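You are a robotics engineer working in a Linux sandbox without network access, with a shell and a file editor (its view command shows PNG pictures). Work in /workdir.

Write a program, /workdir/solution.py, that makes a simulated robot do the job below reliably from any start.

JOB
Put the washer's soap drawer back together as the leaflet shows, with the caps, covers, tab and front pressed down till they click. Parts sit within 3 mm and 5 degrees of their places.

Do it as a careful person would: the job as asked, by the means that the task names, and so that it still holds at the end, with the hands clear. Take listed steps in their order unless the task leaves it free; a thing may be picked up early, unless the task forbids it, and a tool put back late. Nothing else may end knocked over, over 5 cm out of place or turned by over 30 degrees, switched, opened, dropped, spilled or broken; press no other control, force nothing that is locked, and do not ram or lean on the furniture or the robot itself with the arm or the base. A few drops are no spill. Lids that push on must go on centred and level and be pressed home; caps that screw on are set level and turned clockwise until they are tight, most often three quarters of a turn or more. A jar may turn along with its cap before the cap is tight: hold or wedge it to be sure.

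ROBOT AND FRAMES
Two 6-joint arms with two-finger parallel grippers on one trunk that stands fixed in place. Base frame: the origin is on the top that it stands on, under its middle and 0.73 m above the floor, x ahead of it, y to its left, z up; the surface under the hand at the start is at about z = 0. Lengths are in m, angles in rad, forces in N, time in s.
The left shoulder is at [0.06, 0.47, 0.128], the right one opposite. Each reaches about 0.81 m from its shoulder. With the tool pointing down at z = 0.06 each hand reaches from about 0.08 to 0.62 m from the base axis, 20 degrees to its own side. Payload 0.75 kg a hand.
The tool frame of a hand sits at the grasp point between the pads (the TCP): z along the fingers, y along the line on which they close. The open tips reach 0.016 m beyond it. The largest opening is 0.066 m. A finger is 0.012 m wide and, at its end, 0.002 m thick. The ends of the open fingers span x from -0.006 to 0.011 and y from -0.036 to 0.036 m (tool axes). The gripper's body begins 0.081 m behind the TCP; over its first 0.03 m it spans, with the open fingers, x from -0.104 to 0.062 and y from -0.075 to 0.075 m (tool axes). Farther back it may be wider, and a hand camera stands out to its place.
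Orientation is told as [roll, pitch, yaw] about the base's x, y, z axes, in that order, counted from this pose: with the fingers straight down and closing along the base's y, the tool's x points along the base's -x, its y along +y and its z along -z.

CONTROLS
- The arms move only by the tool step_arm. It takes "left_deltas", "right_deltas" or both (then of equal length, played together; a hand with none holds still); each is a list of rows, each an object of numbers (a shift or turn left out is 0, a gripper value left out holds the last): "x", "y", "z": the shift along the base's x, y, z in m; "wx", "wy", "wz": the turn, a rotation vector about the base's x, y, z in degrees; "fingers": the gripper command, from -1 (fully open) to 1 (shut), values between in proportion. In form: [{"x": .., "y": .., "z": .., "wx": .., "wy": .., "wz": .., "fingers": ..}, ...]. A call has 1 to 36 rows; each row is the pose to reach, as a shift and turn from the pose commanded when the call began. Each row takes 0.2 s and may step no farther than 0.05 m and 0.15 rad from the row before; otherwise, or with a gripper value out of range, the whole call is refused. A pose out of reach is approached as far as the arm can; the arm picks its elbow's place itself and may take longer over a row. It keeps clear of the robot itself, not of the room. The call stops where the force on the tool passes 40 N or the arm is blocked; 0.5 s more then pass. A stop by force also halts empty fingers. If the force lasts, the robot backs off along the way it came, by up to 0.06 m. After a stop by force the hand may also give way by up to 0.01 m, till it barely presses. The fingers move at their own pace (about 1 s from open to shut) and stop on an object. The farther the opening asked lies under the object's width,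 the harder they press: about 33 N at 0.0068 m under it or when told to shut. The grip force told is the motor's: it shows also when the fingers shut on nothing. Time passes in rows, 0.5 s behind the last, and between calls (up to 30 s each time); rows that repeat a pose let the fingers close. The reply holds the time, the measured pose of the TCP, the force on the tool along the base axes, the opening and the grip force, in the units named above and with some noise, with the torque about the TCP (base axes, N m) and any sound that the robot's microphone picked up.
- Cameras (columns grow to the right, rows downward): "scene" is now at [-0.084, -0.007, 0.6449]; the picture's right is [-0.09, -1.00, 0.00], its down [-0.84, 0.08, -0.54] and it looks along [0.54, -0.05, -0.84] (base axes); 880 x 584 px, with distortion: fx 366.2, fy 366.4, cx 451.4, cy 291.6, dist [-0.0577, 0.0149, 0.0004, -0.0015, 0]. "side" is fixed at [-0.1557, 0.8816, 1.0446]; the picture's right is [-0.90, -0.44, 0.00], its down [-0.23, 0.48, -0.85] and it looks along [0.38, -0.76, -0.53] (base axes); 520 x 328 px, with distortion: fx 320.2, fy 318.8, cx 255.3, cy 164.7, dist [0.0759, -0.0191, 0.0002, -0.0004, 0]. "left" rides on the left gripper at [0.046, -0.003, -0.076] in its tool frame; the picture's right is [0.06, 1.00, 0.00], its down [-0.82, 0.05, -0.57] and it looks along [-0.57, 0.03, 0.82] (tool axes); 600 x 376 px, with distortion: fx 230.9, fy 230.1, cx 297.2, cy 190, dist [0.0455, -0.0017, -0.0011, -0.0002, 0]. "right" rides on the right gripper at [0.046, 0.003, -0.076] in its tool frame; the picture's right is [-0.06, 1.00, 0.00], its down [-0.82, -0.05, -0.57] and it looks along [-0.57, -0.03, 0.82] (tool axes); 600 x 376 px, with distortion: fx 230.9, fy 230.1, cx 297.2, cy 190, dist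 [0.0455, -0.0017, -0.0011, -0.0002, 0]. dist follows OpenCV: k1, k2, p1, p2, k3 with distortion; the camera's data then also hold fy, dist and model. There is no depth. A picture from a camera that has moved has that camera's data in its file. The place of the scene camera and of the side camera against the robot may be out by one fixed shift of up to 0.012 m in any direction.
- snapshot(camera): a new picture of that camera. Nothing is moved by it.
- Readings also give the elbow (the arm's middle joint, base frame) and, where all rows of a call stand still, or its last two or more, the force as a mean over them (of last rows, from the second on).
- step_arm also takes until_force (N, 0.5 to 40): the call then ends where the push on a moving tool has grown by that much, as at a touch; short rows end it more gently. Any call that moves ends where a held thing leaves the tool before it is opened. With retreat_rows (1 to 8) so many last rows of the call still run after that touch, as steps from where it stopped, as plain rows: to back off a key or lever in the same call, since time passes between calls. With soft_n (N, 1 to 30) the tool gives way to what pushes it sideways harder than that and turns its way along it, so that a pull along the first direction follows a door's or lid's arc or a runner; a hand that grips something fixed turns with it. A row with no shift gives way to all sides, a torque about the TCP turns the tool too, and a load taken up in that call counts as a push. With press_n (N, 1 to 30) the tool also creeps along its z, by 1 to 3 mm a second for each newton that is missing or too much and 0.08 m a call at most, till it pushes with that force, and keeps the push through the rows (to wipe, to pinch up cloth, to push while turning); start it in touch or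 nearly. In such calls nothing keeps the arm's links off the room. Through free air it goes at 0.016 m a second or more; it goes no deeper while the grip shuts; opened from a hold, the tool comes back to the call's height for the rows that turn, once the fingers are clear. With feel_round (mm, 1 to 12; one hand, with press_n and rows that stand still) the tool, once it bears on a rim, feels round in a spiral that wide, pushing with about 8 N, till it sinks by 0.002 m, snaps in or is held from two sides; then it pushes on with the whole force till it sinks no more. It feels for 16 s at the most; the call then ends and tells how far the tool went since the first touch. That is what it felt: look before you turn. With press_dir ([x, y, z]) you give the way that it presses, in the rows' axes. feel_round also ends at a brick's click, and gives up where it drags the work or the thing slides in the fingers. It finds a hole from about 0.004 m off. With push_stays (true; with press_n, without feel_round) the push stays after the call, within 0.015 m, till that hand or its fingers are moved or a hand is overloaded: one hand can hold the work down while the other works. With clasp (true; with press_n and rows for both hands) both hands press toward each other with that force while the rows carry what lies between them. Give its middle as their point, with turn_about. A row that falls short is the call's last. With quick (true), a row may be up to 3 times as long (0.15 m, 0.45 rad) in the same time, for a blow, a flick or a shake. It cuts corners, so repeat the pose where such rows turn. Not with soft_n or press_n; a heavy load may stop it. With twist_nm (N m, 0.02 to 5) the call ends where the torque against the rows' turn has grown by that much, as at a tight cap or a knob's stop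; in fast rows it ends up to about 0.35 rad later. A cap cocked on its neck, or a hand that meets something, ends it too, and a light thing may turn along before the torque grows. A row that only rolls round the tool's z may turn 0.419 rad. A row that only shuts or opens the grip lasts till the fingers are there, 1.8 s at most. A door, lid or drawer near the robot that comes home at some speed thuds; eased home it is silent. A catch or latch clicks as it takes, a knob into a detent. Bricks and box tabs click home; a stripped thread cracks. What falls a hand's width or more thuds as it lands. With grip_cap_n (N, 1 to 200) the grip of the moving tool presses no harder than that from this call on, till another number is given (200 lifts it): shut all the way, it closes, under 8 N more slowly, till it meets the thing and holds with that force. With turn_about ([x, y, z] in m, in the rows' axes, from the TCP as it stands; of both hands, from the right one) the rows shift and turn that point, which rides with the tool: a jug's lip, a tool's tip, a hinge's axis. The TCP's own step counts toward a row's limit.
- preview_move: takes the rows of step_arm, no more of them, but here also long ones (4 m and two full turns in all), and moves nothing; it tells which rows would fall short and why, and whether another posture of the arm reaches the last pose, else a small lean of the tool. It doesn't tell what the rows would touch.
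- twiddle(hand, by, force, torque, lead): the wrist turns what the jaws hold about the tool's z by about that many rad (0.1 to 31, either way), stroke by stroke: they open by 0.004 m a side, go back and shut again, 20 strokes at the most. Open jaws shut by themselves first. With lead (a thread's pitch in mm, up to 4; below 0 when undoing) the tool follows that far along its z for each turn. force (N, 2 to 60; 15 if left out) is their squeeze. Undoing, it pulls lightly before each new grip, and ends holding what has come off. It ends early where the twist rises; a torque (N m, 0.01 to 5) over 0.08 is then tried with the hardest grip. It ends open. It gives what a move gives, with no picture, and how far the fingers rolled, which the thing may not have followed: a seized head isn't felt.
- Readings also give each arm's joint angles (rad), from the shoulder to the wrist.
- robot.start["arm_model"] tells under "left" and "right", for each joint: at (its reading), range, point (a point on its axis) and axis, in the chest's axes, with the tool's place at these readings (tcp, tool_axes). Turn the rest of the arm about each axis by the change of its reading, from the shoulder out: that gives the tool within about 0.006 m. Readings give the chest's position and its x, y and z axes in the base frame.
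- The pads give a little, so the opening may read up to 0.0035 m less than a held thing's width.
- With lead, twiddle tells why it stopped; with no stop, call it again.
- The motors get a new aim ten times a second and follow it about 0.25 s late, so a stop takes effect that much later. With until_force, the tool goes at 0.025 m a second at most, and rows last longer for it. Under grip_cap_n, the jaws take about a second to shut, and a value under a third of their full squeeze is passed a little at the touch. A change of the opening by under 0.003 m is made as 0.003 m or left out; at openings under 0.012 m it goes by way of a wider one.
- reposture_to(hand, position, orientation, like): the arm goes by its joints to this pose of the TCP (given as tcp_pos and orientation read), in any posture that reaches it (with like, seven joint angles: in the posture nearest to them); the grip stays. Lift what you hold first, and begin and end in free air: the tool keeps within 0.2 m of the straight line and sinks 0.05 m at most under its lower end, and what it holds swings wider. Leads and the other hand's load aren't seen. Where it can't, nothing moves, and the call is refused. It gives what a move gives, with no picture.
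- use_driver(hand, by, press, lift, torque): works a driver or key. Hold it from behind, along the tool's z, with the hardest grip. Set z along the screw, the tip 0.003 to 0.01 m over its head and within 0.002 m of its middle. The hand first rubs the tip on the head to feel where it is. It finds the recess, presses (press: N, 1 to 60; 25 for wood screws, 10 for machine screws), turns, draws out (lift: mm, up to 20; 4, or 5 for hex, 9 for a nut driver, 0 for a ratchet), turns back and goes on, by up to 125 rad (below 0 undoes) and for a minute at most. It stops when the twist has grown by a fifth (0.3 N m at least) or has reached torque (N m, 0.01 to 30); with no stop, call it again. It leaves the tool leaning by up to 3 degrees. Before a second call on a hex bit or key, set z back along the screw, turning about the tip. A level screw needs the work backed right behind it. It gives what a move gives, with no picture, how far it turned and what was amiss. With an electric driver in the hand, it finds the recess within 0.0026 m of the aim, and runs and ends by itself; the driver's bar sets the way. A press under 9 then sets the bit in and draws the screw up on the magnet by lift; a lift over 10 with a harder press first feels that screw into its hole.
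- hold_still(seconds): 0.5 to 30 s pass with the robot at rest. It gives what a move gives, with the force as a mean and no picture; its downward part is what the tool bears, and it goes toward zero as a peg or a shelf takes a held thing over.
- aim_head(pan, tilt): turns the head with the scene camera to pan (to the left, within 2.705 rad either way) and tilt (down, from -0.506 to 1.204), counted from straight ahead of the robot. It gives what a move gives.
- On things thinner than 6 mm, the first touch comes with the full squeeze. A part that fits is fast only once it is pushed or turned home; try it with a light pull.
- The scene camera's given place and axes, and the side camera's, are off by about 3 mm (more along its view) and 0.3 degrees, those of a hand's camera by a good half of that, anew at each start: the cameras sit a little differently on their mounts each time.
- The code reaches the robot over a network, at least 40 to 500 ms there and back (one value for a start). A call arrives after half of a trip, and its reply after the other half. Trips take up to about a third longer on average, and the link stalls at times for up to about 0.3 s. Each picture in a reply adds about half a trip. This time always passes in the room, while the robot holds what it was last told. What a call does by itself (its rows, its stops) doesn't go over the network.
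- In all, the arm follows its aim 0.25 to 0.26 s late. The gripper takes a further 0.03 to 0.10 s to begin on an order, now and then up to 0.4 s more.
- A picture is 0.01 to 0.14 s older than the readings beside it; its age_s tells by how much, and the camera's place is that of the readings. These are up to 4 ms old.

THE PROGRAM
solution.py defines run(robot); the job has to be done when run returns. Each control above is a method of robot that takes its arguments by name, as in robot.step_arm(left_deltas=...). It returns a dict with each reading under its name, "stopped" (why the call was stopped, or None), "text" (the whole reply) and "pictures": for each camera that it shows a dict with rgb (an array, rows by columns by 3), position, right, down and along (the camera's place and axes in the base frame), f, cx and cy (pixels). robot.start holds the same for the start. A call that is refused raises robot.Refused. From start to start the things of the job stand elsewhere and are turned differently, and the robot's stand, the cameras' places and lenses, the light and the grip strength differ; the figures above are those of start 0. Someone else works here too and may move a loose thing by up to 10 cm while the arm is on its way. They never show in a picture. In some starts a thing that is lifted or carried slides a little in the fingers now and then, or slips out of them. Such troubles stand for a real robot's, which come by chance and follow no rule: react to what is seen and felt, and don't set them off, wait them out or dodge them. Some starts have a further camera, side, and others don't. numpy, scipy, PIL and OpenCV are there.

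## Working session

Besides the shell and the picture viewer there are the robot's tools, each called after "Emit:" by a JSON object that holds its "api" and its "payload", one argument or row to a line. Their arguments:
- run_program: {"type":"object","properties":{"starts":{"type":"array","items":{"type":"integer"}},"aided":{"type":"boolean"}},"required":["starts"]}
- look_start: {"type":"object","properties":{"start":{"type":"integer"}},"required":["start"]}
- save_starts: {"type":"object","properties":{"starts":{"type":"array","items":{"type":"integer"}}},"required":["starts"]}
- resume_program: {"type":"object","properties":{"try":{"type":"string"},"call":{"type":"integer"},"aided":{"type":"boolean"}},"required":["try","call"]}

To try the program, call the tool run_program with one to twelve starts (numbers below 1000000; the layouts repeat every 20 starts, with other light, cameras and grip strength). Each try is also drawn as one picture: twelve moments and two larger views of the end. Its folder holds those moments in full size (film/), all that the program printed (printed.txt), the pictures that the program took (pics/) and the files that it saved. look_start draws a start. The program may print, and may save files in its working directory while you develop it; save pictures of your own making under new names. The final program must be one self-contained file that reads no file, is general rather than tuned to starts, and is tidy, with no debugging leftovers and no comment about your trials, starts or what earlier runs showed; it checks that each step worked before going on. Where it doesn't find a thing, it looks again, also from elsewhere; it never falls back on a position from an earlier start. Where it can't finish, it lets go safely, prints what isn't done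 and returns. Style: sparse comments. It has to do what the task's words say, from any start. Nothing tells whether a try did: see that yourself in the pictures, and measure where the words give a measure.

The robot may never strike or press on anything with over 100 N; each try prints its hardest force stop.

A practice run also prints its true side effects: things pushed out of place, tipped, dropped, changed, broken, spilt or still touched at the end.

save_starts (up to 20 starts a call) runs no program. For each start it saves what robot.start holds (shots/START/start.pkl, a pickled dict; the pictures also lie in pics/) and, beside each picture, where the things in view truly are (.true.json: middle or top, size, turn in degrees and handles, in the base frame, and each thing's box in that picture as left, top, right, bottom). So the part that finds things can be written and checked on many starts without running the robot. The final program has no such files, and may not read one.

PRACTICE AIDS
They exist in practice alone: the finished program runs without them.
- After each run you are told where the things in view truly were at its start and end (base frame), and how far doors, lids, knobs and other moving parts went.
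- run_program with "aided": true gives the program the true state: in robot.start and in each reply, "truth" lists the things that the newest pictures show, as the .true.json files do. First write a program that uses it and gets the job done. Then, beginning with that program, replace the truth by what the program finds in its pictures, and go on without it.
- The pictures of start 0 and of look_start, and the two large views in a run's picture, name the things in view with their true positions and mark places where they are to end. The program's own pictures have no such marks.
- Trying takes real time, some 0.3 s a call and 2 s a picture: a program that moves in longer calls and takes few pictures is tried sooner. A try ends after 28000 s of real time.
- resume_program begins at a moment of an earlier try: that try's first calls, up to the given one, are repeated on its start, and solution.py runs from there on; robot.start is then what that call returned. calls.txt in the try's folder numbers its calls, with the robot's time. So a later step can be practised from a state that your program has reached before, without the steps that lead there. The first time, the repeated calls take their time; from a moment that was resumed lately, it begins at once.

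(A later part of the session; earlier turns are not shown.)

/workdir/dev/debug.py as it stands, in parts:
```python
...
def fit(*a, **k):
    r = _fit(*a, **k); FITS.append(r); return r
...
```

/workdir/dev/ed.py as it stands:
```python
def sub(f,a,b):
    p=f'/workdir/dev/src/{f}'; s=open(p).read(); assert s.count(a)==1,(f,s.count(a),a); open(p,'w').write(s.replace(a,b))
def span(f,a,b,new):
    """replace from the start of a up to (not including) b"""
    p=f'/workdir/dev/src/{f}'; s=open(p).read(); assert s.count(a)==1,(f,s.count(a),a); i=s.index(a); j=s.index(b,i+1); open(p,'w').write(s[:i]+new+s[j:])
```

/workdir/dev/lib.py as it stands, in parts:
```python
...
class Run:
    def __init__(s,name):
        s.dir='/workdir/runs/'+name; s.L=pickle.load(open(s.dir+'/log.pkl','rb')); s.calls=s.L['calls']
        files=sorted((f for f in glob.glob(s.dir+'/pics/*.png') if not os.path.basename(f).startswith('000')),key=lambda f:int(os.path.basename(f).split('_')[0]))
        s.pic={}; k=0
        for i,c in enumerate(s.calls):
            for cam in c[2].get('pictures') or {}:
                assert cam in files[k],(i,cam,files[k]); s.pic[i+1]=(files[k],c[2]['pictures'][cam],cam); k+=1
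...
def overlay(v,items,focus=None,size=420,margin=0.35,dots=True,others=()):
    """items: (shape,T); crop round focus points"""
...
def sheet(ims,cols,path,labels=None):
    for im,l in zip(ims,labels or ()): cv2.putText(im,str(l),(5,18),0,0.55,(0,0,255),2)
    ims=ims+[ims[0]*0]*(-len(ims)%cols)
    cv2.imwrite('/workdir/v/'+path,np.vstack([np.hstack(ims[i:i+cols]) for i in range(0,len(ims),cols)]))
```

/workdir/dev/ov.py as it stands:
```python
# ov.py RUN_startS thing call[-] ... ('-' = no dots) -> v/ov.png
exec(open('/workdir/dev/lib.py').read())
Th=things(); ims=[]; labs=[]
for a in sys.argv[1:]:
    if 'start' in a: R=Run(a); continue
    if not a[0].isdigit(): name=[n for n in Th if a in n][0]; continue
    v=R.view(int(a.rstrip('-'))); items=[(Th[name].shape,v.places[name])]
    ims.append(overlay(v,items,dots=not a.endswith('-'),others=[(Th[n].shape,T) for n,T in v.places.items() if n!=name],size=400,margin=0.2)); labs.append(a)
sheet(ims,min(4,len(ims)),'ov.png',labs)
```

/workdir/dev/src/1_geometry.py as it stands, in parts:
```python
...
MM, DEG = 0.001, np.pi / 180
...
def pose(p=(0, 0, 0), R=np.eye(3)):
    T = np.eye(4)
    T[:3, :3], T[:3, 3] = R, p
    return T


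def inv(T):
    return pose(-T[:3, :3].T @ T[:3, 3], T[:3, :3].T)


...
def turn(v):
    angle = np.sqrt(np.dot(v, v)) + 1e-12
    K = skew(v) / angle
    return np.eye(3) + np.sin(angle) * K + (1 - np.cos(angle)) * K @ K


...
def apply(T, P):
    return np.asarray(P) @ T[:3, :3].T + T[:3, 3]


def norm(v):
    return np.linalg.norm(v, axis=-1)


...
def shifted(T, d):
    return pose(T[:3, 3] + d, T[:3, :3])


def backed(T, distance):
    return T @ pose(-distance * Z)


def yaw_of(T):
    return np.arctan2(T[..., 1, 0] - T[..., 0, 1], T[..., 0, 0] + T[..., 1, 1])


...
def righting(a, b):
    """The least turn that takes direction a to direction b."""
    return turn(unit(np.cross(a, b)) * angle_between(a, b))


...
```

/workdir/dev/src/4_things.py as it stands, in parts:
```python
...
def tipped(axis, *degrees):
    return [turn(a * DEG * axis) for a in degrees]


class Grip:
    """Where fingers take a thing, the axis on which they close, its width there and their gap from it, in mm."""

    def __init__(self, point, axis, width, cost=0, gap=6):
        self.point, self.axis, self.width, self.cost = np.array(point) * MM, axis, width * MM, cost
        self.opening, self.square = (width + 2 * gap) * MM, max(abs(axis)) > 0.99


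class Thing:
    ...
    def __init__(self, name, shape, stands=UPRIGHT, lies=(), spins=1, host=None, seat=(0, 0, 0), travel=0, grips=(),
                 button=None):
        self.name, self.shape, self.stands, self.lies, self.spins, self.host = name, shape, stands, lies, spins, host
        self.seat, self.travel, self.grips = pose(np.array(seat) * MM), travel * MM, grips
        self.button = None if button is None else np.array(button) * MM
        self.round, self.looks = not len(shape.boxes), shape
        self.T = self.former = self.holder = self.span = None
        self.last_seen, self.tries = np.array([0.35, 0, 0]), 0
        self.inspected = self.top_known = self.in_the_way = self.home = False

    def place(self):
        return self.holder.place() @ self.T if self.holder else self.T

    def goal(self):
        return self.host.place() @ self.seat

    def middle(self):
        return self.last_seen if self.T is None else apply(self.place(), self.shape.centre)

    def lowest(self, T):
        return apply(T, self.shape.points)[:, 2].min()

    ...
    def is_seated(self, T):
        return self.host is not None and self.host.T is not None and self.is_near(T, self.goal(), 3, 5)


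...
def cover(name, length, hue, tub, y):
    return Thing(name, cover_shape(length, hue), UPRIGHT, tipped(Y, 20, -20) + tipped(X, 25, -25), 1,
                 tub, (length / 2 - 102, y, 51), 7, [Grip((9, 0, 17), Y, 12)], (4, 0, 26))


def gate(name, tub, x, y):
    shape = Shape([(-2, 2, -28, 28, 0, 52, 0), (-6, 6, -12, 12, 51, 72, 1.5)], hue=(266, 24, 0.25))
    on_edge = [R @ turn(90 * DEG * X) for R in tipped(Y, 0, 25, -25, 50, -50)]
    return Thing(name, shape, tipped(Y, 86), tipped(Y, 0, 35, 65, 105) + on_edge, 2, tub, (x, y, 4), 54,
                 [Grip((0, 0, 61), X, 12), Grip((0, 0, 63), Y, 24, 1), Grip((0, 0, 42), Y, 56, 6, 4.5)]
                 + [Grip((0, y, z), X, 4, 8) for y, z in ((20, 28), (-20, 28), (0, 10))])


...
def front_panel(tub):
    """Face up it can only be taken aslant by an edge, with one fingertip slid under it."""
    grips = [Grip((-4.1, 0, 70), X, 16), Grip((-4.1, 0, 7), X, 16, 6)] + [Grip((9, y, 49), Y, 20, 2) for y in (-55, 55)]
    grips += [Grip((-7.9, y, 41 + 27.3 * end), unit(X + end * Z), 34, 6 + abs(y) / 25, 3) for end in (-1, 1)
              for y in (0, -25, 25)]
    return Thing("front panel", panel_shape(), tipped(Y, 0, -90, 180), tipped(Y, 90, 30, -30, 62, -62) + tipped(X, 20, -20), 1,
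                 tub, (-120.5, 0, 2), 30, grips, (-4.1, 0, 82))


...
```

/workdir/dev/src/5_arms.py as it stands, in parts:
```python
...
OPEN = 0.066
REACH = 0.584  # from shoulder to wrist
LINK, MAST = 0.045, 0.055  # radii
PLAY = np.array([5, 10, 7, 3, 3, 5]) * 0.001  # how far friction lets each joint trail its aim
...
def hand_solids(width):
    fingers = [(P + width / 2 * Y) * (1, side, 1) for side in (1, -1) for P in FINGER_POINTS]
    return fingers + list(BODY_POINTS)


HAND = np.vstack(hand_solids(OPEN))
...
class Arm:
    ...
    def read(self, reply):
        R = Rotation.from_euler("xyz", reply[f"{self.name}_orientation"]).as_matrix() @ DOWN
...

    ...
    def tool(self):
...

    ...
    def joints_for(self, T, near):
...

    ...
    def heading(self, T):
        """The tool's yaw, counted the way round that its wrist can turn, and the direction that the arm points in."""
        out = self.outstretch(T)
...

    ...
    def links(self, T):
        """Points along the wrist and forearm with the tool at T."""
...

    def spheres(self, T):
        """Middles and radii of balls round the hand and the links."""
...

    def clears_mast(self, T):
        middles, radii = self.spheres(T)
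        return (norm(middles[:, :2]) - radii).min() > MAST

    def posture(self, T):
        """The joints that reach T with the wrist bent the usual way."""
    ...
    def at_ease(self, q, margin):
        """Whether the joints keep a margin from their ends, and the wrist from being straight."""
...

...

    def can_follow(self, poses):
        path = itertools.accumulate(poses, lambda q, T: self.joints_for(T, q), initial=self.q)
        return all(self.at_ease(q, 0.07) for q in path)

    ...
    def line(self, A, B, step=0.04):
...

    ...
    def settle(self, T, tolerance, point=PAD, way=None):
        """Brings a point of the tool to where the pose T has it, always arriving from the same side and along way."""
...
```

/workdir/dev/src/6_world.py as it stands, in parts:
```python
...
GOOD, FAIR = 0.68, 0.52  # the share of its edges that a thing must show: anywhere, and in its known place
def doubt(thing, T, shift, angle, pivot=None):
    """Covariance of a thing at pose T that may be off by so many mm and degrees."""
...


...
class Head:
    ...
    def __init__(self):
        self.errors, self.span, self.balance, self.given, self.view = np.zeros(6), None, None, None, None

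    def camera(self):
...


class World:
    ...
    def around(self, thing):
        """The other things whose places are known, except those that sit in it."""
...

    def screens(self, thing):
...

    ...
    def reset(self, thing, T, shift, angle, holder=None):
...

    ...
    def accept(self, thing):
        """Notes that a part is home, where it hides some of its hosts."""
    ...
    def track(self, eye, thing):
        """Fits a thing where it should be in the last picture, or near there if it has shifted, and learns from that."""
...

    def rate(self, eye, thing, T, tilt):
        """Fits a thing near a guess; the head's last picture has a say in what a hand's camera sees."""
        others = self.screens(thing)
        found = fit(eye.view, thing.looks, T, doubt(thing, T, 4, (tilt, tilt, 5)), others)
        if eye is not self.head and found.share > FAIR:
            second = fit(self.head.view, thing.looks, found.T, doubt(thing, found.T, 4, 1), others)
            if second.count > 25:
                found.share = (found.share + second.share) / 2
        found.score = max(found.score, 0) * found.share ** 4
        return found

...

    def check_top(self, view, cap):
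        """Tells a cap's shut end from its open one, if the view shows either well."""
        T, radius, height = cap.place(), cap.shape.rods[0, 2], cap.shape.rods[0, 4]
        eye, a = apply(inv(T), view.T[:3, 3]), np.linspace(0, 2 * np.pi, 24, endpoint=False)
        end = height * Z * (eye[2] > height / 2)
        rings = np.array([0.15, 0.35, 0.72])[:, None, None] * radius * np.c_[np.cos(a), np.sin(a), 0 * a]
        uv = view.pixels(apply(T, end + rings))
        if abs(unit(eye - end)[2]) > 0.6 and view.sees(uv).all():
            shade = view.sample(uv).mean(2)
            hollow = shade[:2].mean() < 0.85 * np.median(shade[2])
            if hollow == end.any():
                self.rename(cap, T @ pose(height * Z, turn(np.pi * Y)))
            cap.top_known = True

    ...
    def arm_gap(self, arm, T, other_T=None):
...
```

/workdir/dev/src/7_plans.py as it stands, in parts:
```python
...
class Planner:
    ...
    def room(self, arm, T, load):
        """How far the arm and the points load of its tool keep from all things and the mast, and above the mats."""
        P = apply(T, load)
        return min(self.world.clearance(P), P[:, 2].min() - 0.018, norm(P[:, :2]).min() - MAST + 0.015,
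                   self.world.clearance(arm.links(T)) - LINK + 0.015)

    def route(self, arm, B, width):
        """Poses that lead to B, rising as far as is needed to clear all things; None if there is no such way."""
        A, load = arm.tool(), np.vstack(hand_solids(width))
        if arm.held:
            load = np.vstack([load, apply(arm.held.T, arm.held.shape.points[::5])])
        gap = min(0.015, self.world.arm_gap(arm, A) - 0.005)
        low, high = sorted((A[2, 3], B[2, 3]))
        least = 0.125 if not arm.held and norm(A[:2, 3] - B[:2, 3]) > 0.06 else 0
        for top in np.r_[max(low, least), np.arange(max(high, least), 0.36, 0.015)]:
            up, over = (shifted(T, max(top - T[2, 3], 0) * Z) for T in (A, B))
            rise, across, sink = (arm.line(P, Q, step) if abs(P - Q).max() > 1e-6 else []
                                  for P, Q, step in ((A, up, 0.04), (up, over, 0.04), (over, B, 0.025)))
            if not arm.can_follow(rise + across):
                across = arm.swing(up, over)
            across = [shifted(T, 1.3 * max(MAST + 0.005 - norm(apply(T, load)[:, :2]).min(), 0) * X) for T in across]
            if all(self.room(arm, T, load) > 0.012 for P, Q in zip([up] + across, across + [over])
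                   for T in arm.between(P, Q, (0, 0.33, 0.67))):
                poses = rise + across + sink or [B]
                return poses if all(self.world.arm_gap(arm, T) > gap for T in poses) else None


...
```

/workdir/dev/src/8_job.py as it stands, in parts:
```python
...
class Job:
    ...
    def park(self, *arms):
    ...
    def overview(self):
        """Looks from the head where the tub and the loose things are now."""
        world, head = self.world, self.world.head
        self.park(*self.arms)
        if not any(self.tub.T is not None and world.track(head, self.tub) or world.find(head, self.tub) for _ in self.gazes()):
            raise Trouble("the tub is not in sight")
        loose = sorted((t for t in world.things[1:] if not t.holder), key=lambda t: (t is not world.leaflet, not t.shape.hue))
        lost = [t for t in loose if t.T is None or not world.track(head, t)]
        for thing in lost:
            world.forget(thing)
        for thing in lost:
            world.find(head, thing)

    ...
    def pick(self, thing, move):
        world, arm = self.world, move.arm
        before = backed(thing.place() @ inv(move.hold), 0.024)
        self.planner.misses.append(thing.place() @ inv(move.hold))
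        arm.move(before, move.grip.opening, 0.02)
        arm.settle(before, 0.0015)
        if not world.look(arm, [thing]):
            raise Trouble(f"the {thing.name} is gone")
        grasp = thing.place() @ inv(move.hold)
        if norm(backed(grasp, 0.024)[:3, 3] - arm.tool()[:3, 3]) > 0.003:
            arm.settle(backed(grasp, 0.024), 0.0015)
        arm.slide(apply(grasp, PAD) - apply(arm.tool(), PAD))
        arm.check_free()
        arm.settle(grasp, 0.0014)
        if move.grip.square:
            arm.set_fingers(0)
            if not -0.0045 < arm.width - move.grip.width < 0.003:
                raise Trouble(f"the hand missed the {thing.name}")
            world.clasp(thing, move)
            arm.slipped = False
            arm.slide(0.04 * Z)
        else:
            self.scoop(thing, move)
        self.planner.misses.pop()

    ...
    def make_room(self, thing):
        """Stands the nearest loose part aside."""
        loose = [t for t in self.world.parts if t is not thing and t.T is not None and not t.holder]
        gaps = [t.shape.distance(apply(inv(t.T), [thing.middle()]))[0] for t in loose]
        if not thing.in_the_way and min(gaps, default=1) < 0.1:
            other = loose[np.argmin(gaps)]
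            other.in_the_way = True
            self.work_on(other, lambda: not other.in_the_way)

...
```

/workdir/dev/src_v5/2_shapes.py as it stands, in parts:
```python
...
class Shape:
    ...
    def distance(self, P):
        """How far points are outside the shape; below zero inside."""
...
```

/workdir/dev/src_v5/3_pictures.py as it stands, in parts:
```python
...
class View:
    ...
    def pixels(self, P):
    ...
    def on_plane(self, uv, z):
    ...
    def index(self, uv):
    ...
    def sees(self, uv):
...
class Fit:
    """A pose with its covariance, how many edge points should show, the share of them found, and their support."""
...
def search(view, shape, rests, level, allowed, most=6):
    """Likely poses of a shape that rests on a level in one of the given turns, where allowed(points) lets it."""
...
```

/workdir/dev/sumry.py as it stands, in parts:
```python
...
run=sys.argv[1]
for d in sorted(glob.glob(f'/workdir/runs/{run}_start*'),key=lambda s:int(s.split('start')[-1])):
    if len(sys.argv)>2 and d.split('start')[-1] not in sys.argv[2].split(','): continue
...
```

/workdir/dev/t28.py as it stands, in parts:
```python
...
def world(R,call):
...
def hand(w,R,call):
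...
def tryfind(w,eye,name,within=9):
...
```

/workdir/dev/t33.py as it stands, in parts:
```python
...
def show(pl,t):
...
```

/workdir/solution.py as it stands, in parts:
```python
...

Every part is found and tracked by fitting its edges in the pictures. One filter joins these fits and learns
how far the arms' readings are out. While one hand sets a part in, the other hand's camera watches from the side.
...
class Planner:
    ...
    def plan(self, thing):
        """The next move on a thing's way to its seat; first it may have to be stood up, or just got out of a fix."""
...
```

```bash
cd /workdir; sl(){ awk -F'[][ ]' -v b=$2 -v c=$3 '$2>=b && $2<=c' runs/016_start$1/debug.txt | grep -E "$4" | cut -c1-175 | head -$5; echo; }; sl 47 34 42 "left gate" 6; grep "track scene tub" runs/016_start49/debug.txt | cut -c1-100 | head -5; sl 42 94 101 "PLAN|TROUBLE|ROBOT|move|slide" 12; python3 dev/ov.py 016_start42 panel 227 229 239 016_start47 "left gate" 38
```

```text
[36 112s]   track scene left gate ok 88/0.84/10 88/0.84/10  at [483.4  -2.   18.5] up -0.25 yaw -47 err [ 50.4   6.  -56.5]
[36 112s]   find ok scene left gate 131/0.92/12/1.0 120/0.93/12/1.0 129/0.88/11/1.0 130/0.87/10/1.0 cpu 29
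[36 112s] INSPECT left gate
[38 119s]   track right left gate ok 78/0.79/8 78/0.79/8  at [477.6  -3.3  14.6] up -0.30 yaw -51 err [ 40.6   4.7 -60.4]
[38 119s]   find ok right left gate 78/0.82/3/-0.3 63/0.47/0/-0.0 96/0.36/0/0.1 58/0.42/0/-0.1 cpu 32
[38 119s] TROUBLE no hand can bring the left gate from where it is to its place

[4 8s]   track scene tub ok 1727/0.86/429 1727/0.86/429  [372.5 -63.   29. ] err [-2.5  2.   0. ]
[12 47s]   track scene tub FAIL 1726/0.41/198 1730/0.45/237  [372.6 -64.6  29. ] err [54.6  6.4  0. 
[12 47s]   track scene tub ok 1728/0.88/451 1728/0.89/450  [314.8 -70.3  29. ] err [-3.2  0.7  0. ]
[20 73s]   track scene tub ok 1728/0.89/451 1728/0.89/451  [319.4 -68.1  29. ] err [1.4 2.9 0. ]
[36 104s]   track scene tub ok 1728/0.89/450 1728/0.89/450  [319.6 -68.   29. ] err [1.6 3.  0. ]
[94 220s]     move right 19 miss [-1.7  0.3 -0.3] 1.3deg F [0.1 0.5 0.7] w 65.5 tcp [169.5 -21.   83.1]
[95 220s] PLAN release tab right seat  cost 8 pick yaw 131 lean 8; goal yaw 180 lean 8 cpu 68
[96 231s]   ROBOT ['right hand out of reach, approached as far as the arm can: row 34 (row 34: joint 5 at its end (1 is at the shoulder); short by 0.002 m and 0.052 rad)']
[96 231s] TROUBLE the right hand was stopped on its way
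[97 236s]     move right 21 miss [ 2.7 -6.9  8.7] 1.2deg F [-0.3 -0.4  1.4] w 65.5 tcp [ 332.7 -476.9  198.7]
[99 242s]     move right 21 miss [-6.6 -4.6  0.7] 1.6deg F [-0.2  0.4  1. ] w 65.5 tcp [167.1 -26.8  79.3]
[100 242s] PLAN release tab right seat  cost 8 pick yaw 131 lean 8; goal yaw 180 lean 8 cpu 72
[100 242s] TROUBLE the right hand finds no way
[101 252s]     move right 19 miss [-2.1 -3.7  7. ] 0.9deg F [-1.9  0.  -1.3] w 65.5 tcp [ 327.9 -473.7  197. ]
```

View /workdir/v/ov.png

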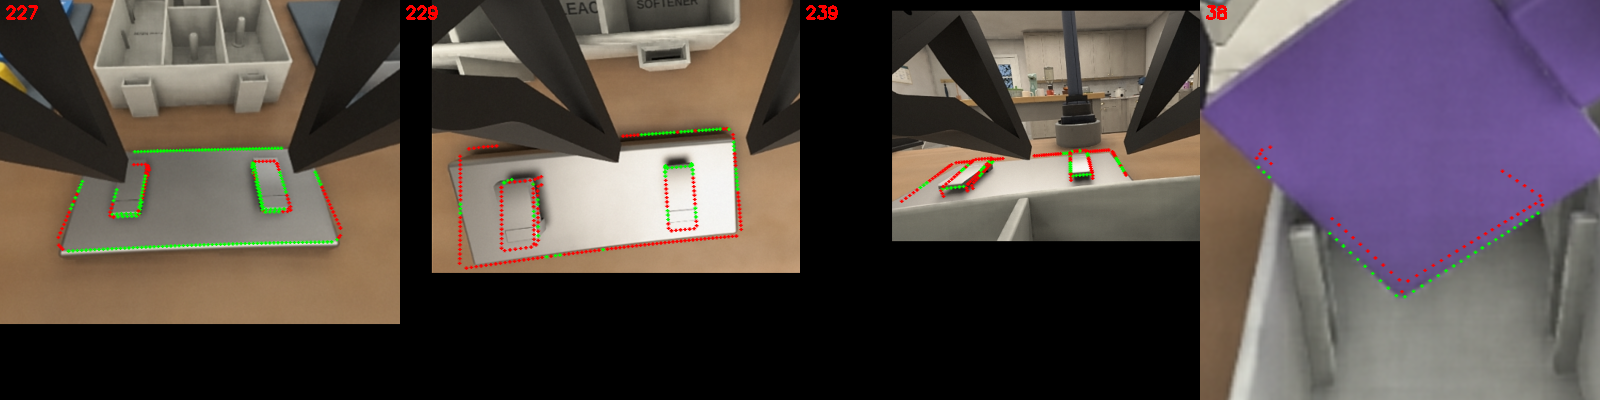

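```bash
cd /workdir; cat > dev/t34.py <<'E'
__name__='x'
exec(open('/workdir/dev/t33.py').read())
R=Run('016_start42'); w=world(R,95); arm=w.arms[1]
for a in w.arms: a.read(R.calls[93][2])
pl=Planner(w); p=w.parts[7]; p.top_known=True
print(p.T)
m=show(pl,p); B=backed(m.start@inv(m.hold),.055); A=arm.tool()
print(arm.q,arm.posture(B),arm.posture(A),arm.heading(A),arm.heading(B))
for top in (.09,.125,.2):
    up, over = (shifted(T, max(top - T[2, 3], 0) * Z) for T in (A, B))
    L=arm.line(A,up)+arm.line(up,over); print(top,arm.can_follow(L),arm.posture(over))
    q=arm.q
    for T in L[::4]: q=arm.joints_for(T,q); print('   ',q)
E
python3 dev/t34.py
```

```text
[[-0.65 -0.76  0.    0.18]
 [ 0.76 -0.65  0.   -0.02]
 [ 0.    0.    1.    0.  ]
 [ 0.    0.    0.    1.  ]]
  plan release tab right True True [ 0.  0. 20.] [0. 1. 0.] lean 8 -> 8 up 1.0 [ 0.44 -0.06  0.05] 0.1s
[ 1.35  0.42  1.46 -0.05  1.26  1.37] [ 1.26  0.37  1.54  0.13  1.16 -1.08] [ 1.35  0.42  1.46 -0.05  1.26  1.37] (np.float64(-0.007244736344141689), np.float64(1.3453686012521604)) (np.float64(2.282866544644339), np.float64(1.255393161867465))
0.09 True [ 1.26  0.37  1.54  0.13  1.17 -1.08]
    [ 1.35  0.42  1.46 -0.05  1.26  1.37]
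    [ 1.34  0.41  1.46 -0.04  1.26  1.15]
    [ 1.33  0.4   1.47 -0.01  1.24  0.81]
    [1.31 0.39 1.49 0.02 1.23 0.38]
    [ 1.29  0.39  1.5   0.05  1.21 -0.08]
    [ 1.28  0.38  1.52  0.09  1.19 -0.51]
    [ 1.26  0.37  1.53  0.11  1.18 -0.86]
0.125 True [ 1.26  0.33  1.47  0.13  1.27 -1.06]
    [ 1.35  0.41  1.44 -0.05  1.29  1.37]
    [ 1.34  0.38  1.39 -0.04  1.37  1.22]
    [ 1.33  0.38  1.4  -0.02  1.35  0.9 ]
    [1.31 0.37 1.41 0.01 1.33 0.5 ]
    [1.3  0.36 1.43 0.04 1.31 0.04]
    [ 1.28  0.35  1.44  0.08  1.3  -0.4 ]
    [ 1.27  0.34  1.46  0.1   1.28 -0.77]
    [ 1.26  0.33  1.47  0.13  1.27 -1.06]
0.2 True [ 1.26  0.3   1.26  0.12  1.5  -1.03]
    [ 1.35  0.4   1.43 -0.05  1.31  1.36]
    [ 1.35  0.37  1.16 -0.05  1.61  1.35]
    [ 1.33  0.36  1.17 -0.03  1.6   1.06]
    [ 1.32  0.35  1.19 -0.    1.58  0.71]
    [1.31 0.34 1.21 0.03 1.56 0.28]
    [ 1.29  0.32  1.23  0.06  1.54 -0.18]
    [ 1.27  0.32  1.24  0.09  1.52 -0.57]
    [ 1.26  0.31  1.26  0.11  1.51 -0.89]
```

```bash
cd /workdir; cp solution.py dev/sol016.py; cat > dev/replay.py <<'E'
# replay(program file, RUN_startS, stop call) -> namespace with JOB stopped before call stop+1
import pickle,glob,os,sys,numpy as np
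from PIL import Image
class Stop(BaseException): pass
def replay(prog,name,stop,quiet=True):
    d='/workdir/runs/'+name; L=pickle.load(open(d+'/log.pkl','rb'))
    files=iter(sorted((f for f in glob.glob(d+'/pics/*.png') if not os.path.basename(f).startswith('000')),key=lambda f:int(os.path.basename(f).split('_')[0])))
    class Rb:
        start=L['start']; n=0
        class Refused(Exception): pass
        def __getattr__(s,k):
            def call(**kw):
                if s.n>=stop: raise Stop()
                c=L['calls'][s.n]; s.n+=1; assert c[0]==k,(s.n,c[0],k); r=dict(c[2])
                if r.get('pictures'): r['pictures']={cam:dict(p,rgb=np.array(Image.open(next(files)).convert('RGB'))) for cam,p in r['pictures'].items()}
                return r
            return call
    ns={}; exec(open(prog).read(),ns); ns['CFG']['replay']=1
    if quiet: ns['print']=lambda *a,**k: None
    try: ns['run'](Rb())
    except Stop: pass
    return ns
E
cat > /tmp/r.py <<'E'
exec(open('/workdir/dev/replay.py').read())
ns=replay('/workdir/dev/sol016.py','016_start42',95); print(ns['DBG'][-3:]); globals().update({k:v for k,v in ns.items() if k!='print'})
np.set_printoptions(precision=2)
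w=JOB.world; pl=JOB.planner; arm=w.arms[1]; p=w.parts[7]; m=pl.plan(p); B=backed(m.start@inv(m.hold),.055); A=arm.tool()
print(arm.errors,arm.q,arm.posture(B),arm.posture(A),arm.heading(A),arm.heading(B))
for top in (.09,.125):
    up, over = (shifted(T, max(top - T[2, 3], 0) * Z) for T in (A, B))
    L=arm.line(A,up)+arm.line(up,over); print(top,arm.can_follow(L),arm.posture(over))
    q=arm.q
    for T in L[::4]: q=arm.joints_for(T,q); print('   ',q)
E
python3 /tmp/r.py
```

```text
['[95 220s]   find ok right release tab 116/0.99/18/-1.0 66/0.98/18/1.0 116/0.98/17/-1.0 116/0.97/16/-1.0 cpu 69', '[95 220s] PLAN release tab right table  cost 38 pick yaw 41 lean 51; goal yaw 90 lean 38 cpu 70', '[95 220s] END cpu 69.828527247']
[-0.01 -0.01  0.02  0.03 -0.02 -0.02  0.    0.   -0.   -0.   -0.    0.01 -0.    0.    0.    0.   -0.   -0.  ] [ 1.34  0.42  1.46 -0.05  1.26  1.37] [ 1.71  0.19  2.2  -1.44  0.74  2.14] [ 1.34  0.42  1.46 -0.05  1.26  1.37] (np.float64(0.0014423081906680402), np.float64(1.3381191614865684)) (np.float64(0.709919654927273), np.float64(1.7045752001087124))
0.09 True [ 1.71  0.13  2.18 -1.35  0.76  2.03]
    [ 1.34  0.42  1.46 -0.05  1.27  1.37]
    [ 1.38  0.34  1.57 -0.13  1.14  1.34]
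    [ 1.47  0.22  1.78 -0.35  0.91  1.38]
    [ 1.58  0.14  2.   -0.79  0.73  1.64]
    [ 1.68  0.12  2.13 -1.21  0.73  1.93]
0.125 True [ 1.71  0.05  2.13 -1.23  0.8   1.86]
    [ 1.34  0.41  1.44 -0.05  1.29  1.37]
    [ 1.37  0.33  1.46 -0.1   1.29  1.34]
    [ 1.44  0.21  1.66 -0.26  1.07  1.32]
    [ 1.55  0.1   1.89 -0.6   0.85  1.46]
    [ 1.66  0.05  2.06 -1.01  0.78  1.72]
```

```bash
cd /workdir; cat > /tmp/r.py <<'E'
exec(open('/workdir/dev/replay.py').read())
ns=replay('/workdir/dev/sol016.py','016_start42',91); print(*ns['DBG'][-7:],sep='\n'); globals().update({k:v for k,v in ns.items() if k!='print'})
np.set_printoptions(precision=2)
w=JOB.world; pl=JOB.planner; arm=w.arms[1]; p=w.parts[7]; p.T=p.former if p.T is None else p.T; m=pl.plan(p); B=backed(m.start@inv(m.hold),.055); A=arm.tool()
print(arm.errors,arm.q,arm.posture(B),arm.posture(A),arm.heading(A),arm.heading(B))
load=np.vstack(hand_solids(OPEN))
for top in (.09,.125):
    up, over = (shifted(T, max(top - T[2, 3], 0) * Z) for T in (A, B))
    L=arm.line(A,up)+arm.line(up,over); print(top,arm.can_follow(L),arm.posture(over))
    q=arm.q
    for T in L[::4]: q=arm.joints_for(T,q); print('   ',q,pl.room(arm,T,load))
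E
python3 /tmp/r.py | cut -c1-200
```

```text
[89 204s]     slide right [0.  0.  5.3] F [-0.5 -2.   0.7] w 43.7 tcp [171.3 -12.8  34.8]
[90 205s]     fingers right 56 -> 55.6
[91 207s]     slide right [-3.  -4.  44.7] F [ 0.   0.  -0.8] w 55.6 tcp [169.1 -20.2  65.4]
[91 207s] PLAN release tab right seat  cost 8 pick yaw 135 lean 8; goal yaw 180 lean 8 cpu 66
[91 207s] TROUBLE the right hand finds no way
[91 207s] OVERVIEW
[91 207s] END cpu 68.970321866
[-0.   -0.01  0.02  0.03 -0.02 -0.02  0.    0.   -0.   -0.   -0.    0.   -0.   -0.    0.   -0.    0.   -0.  ] [ 1.35  0.4   1.56 -0.07  1.11  0.61] [ 1.41  0.52  1.29 -0.15  1.42 -0.92] [ 1.35  0.4   
0.09 True [ 1.41  0.52  1.28 -0.15  1.43 -0.92]
    [ 1.35  0.39  1.54 -0.07  1.15  0.61] 0.028640302557771745
    [ 1.36  0.39  1.49 -0.08  1.21  0.42] 0.03
    [ 1.37  0.42  1.44 -0.1   1.27  0.1 ] 0.03
    [ 1.39  0.46  1.38 -0.12  1.33 -0.3 ] 0.03
    [ 1.4   0.49  1.32 -0.14  1.39 -0.65] 0.018116799390405405
    [ 1.41  0.52  1.28 -0.15  1.43 -0.92] -0.005529459547445659
0.125 True [ 1.41  0.5   1.2  -0.15  1.53 -0.93]
    [ 1.35  0.38  1.53 -0.07  1.16  0.61] 0.028640302557771745
    [ 1.36  0.35  1.43 -0.08  1.31  0.48] 0.03
    [ 1.37  0.38  1.38 -0.09  1.35  0.18] 0.03
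    [ 1.38  0.42  1.32 -0.11  1.42 -0.21] 0.03
    [ 1.4   0.46  1.26 -0.13  1.48 -0.58] 0.023577756705150645
    [ 1.41  0.49  1.21 -0.14  1.52 -0.87] 0.0006703799867827584
```

```bash
cd /workdir/dev; cat > /tmp/e6.py <<'E'
exec(open('/workdir/dev/ed.py').read())
sub('5_arms.py','''        middles, radii = self.spheres(T)
        return (norm(middles[:, :2]) - radii).min() > MAST
''','''        hand = np.vstack([apply(backed(T, back), HAND) for back in (0, 0.055)])
        return min(norm(hand[:, :2]).min(), norm(self.links(T)[:, :2]).min() - LINK) > MAST
''')
sub('5_arms.py','LINK, MAST = 0.045, 0.055','LINK, MAST = 0.045, 0.05')
sub('5_arms.py','''    def can_follow(self, poses):''','''    def can_follow(self, poses, margin):''')
sub('5_arms.py','return all(self.at_ease(q, 0.07) for q in path)','return all(self.at_ease(q, margin) for q in path)')
sub('7_plans.py','if not arm.can_follow(rise + across):','if not arm.can_follow(rise + across, 0.07):')
sub('7_plans.py','''                return poses if all(self.world.arm_gap(arm, T) > gap for T in poses) else None
''','''                smooth = arm.can_follow(poses, 0.02) or not arm.at_ease(arm.q, 0.04)
                return poses if smooth and all(self.world.arm_gap(arm, T) > gap for T in poses) else None
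''')
sub('7_plans.py','norm(P[:, :2]).min() - MAST + 0.015','norm(P[:, :2]).min() - MAST + 0.02')
sub('8_job.py','''[t.shape.distance(apply(inv(t.T), [thing.middle()]))[0] for t in loose]''','''[t.shape.distance(apply(inv(t.T), [thing.middle()]))[0] - max(thing.shape.size) / 2 for t in loose]''')
sub('8_job.py','min(gaps, default=1) < 0.1:','min(gaps, default=1) < 0.06:')
# ---- search
sub('4_things.py','''class Grip:''','''def tipped_anyhow(n):
    """n turns whose upward directions are spread evenly."""
    z, a = np.linspace(-1, 1, 2 * n + 1)[1::2], np.arange(n) * 2.39996
    return [righting(up, Z) for up in np.c_[np.sqrt(1 - z * z) * np.cos(a), np.sqrt(1 - z * z) * np.sin(a), z]]


class Grip:''')
sub('4_things.py','self.T = self.former = self.holder = self.span = None','self.T = self.former = self.holder = self.span = self.backdrop = None')
sub('4_things.py','''    on_edge = [R @ turn(90 * DEG * X) for R in tipped(Y, 0, 25, -25, 50, -50)]
''','')
sub('4_things.py',' + on_edge, 2,',' + tipped(X, 90), 2,')
sub('4_things.py',' + tipped(X, 20, -20), 1,',', 1,')
span('6_world.py','    def rate(self','    def check_top','''    def rate(self, eye, thing, T, shift, tilt):
        """Fits a thing near a guess; the head's last picture has a say in what a hand's camera sees."""
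        others = self.screens(thing)
        found = fit(eye.view, thing.looks, T, doubt(thing, T, shift, (tilt, tilt, max(tilt, 5))), others)
        if eye is not self.head and found.share > FAIR:
            second = fit(self.head.view, thing.looks, found.T, doubt(thing, found.T, 4, 1), others)
            if second.count > 25:
                found.share = (found.share + second.share) / 2
        likely = (1 if tilt < 2 else 0.8) * (1 if -0.004 < thing.lowest(found.T) < 0.014 else 0.8)
        found.score, found.level = max(found.score, 0) * found.share ** 4 * likely, tilt < 2
        return found

    def note_backdrop(self):
        """Keeps the head's picture, without the loose parts, to tell later where something has fallen."""
        view = self.head.backdrop = copy.deepcopy(self.head.view)
        for thing in self.parts:
            if thing.T is not None and not thing.holder:
                view.cover(apply(thing.T, thing.shape.points))

    def changes(self, thing):
        """Marks the head's pixels that may have changed since a thing was picked up."""
        now, then = self.head.view, thing.backdrop
        if then is None or abs(now.T - then.T).max() > 0.03:
            return np.ones_like(now.free)
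        a, b = (cv2.GaussianBlur(view.image, (0, 0), 1) for view in (now, then))
        differs = abs(a - b * np.median(a / (b + 1), axis=(0, 1))).max(2) > 8 + 0.04 * b.mean(2)
        differs = cv2.morphologyEx(np.uint8(differs), cv2.MORPH_OPEN, np.ones((4, 4)))
        return cv2.dilate(differs | 1 - (now.free & then.free), np.ones((11, 11)))

    def find(self, eye, thing, within=9):
        """Searches the last picture for a thing, however it lies, within a distance of its last place."""
        for each in (eye, self.head):
            each.view.T = each.camera()
        near, shape, changes = thing.middle(), thing.looks, self.changes(thing)
        rivals = [t for t in self.around(thing) if not shape.hue or shape.hue == t.shape.hue or t is self.leaflet]
        if thing.backdrop is not None:
            rivals = [t for t in rivals if t is not self.tub]

        def vacant(P, margin):
            ok = changes[self.head.view.index(self.head.view.pixels(P))] > 0
            for rival in rivals:
                Q = apply(inv(rival.place()), P) - rival.shape.centre
                if rival is self.leaflet:
                    Q[:, 0] = np.minimum(Q[:, 0], 0)
                ok &= (abs(Q) - rival.shape.size / 2).max(1) > margin
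            return ok

        def on_table(P):
            return (abs(P[:, :2] - (0.38, 0)) < (0.34, 0.6)).all(1) & (norm((P - near)[:, :2]) < within) & vacant(P, 0.004)

        def over_tub(P):
            return on_table(P) & (abs(apply(inv(self.tub.T), P))[:, :2] < (0.13, 0.11)).all(1)

        def possible(T):
            points = apply(T, shape.points[::3])
            return on_table(apply(T, [shape.centre]))[0] and vacant(points, -0.006).mean() > 0.85 and points[:, 2].min() > -0.012

        rests = sorted([*thing.stands, *thing.lies], key=lambda R: -R[2, 2])
        rounds = [(rests[:1], 0.005, on_table), (rests[1:], 0.005, on_table)] + [(rests, 0.062, over_tub)] * bool(thing.host)
        if thing.backdrop is not None:
            rounds += [(tipped_anyhow(int(30 + 400 * max(shape.size))), level, on_table) for level in (0.008, 0.035)]
        best = Fit(None)
        if thing.host and thing.host.T is not None and norm((thing.goal()[:3, 3] - near)[:2]) < 0.06:
            found = self.rate(eye, thing, thing.goal(), 4, 1)
            best = found if thing.is_seated(found.T) else best
        for n, (turns, level, where) in enumerate(rounds):
            for T in search(eye.view, shape, turns, level, where) + [thing.former] * (n == 0 and thing.former is not None):
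                fits = [self.rate(eye, thing, T, 4, 1.5)] if n < 3 else [self.rate(eye, thing, T, 8, 10)]
                if n or T[2, 2] < 0.99:
                    fits += [self.rate(eye, thing, T if n < 3 else fits[0].T, 4, 6)]
                for found in fits:
                    if found.score > best.score and (shape.hue or found.count > 100) and possible(found.T):
                        best = found
            if best.share > 0.8 + 0.07 * (n > 0 and best.T is not None and not best.level) and (n or eye is self.head and best.share > 0.85 and not thing.round):
                break
        if best.share < GOOD:
            return False
        if thing is self.tub:
            foot = eye.view.on_plane(eye.view.pixels(apply(best.T, 0.05 * Z)), 0.05)[0] * (1, 1, 0)
            self.reset(thing, pose(foot, turn(yaw_of(best.T) * Z)), (20, 20, 0.3), (0.05, 0.05, 3))
        else:
            self.reset(thing, best.T, (8, 8, 4), (1, 1, 5) if best.level else (3, 3, 5))
        thing.inspected, thing.top_known = eye is not self.head, not thing.round
        self.track(eye, thing)
        return True

''')
sub('6_world.py','''        self.errors, self.span, self.balance, self.given, self.view = np.zeros(6), None, None, None, None
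''','''        self.errors = np.zeros(6)
        self.span = self.balance = self.given = self.view = self.backdrop = None
''')
sub('8_job.py','''        for thing in lost:
            world.find(head, thing)
''','''        for thing in lost:
            world.find(head, thing)
        world.note_backdrop()
''')
sub('8_job.py','''        arm.settle(grasp, 0.0014)
''','''        arm.settle(grasp, 0.0014)
        thing.backdrop = world.head.backdrop
''')
sub('8_job.py','''        self.park(*self.arms)
        if any(world.find(world.head''','''        thing.backdrop = None
        self.park(*self.arms)
        if any(world.find(world.head''')
E
python3 /tmp/e6.py
cat > t36.py <<'E'
# dropped things: RUN_startS:before_call:head_call:hand_call:thing
import sys; A=sys.argv[1:]; sys.argv=sys.argv[:1]; __name__='x'
exec(open('/workdir/dev/t33.py').read())
ims=[];labs=[]
for a in A:
    run,b,h,c,name=a.split(':'); R=Run(run); print(a)
    if not b: b=max(v['call'] for v in R.L['views'] if v['cam']=='scene' and v['call']<int(h))
    w0=world(R,int(b)); w0.note_backdrop()
    w=world(R,int(h)); t=[t for t in w.parts if name in t.name][0]
    for p in w.parts:
        if p is not t and p.T is not None and p.is_seated(p.place()): w.accept(p)
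    t.backdrop=w0.head.backdrop
    tr=[x for x in R.calls[int(h)-1][2]['truth'] if name.split()[-1] in x['name']]
    t.T=t.former=None; t.last_seen=np.array([.35,0,0])
    for eye,call,within in [(w.head,h,9)]+([(hand(w,R,int(c)),c,.2)] if c else []):
        tryfind(w,eye,name,within)
        e=min((t.middle()-x['centre'] for x in tr),key=norm); print('     err',e*1000)
        if t.T is not None:
            im=overlay(eye.view,[(t.shape,t.place())],size=300,margin=.3); ims.append(im); labs.append(run[4:]+':'+call)
    if t.T is not None: t.top_known=True; show(Planner(w),t)
    cv2.imwrite(f'/workdir/v/chg_{run}.png',np.uint8(w.head.view.rgb[...,::-1]*(0.3+0.7*w.changes(t)[...,None])))
sheet(ims,6,'ov.png',labs)
E
cd ..; python3 dev/t36.py "015_start22::308:310:right gate" "015_start36::635:637:left gate" "016_start47::36:38:left gate" "016_start51::138:140:tab" "015_start27::634::panel" "016_start46::164::panel" "016_start42::209::panel" "016_start41::131:133:panel" "015_start37::478::cup" "016_start45::47::cup" 2>&1 | cut -c1-190
```

```text
Still running in the background as job /tmp/bash_jobs.1000/45025448cc22 (pid 7821).
```

View /workdir/v/ov.png

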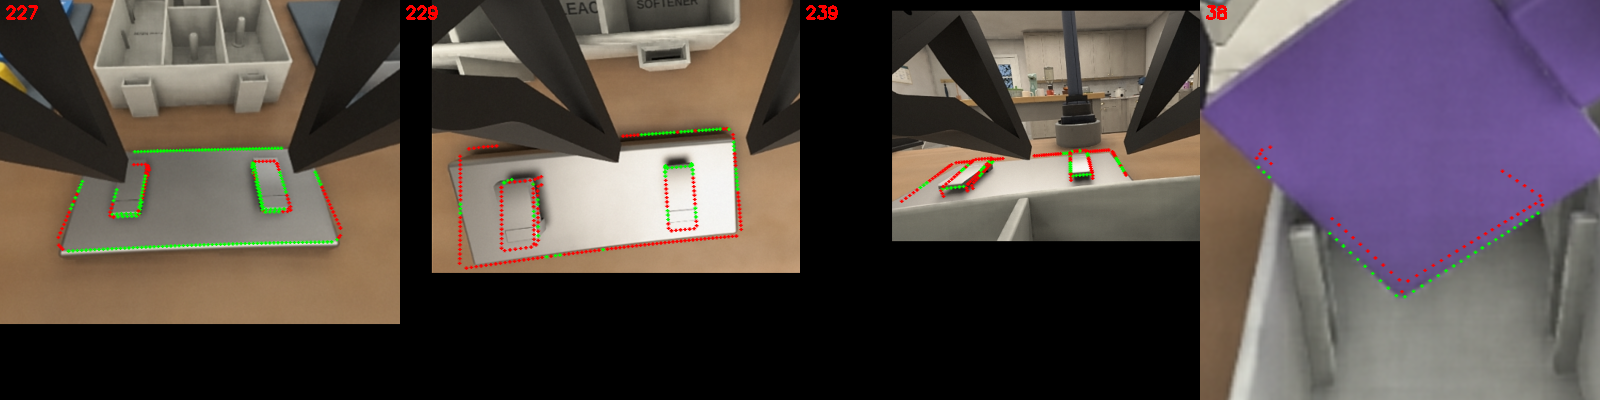

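```bash
cat /tmp/bash_jobs.1000/45025448cc22/rc 2>/dev/null; cat /tmp/bash_jobs.1000/45025448cc22/stdout | tail -80; cat /tmp/bash_jobs.1000/45025448cc22/stderr | tail; ps aux | grep t36 | head
```

```text
agent     7858  0.0  0.0   4320  2640 ?        S    03:54   0:00 grep t36
```

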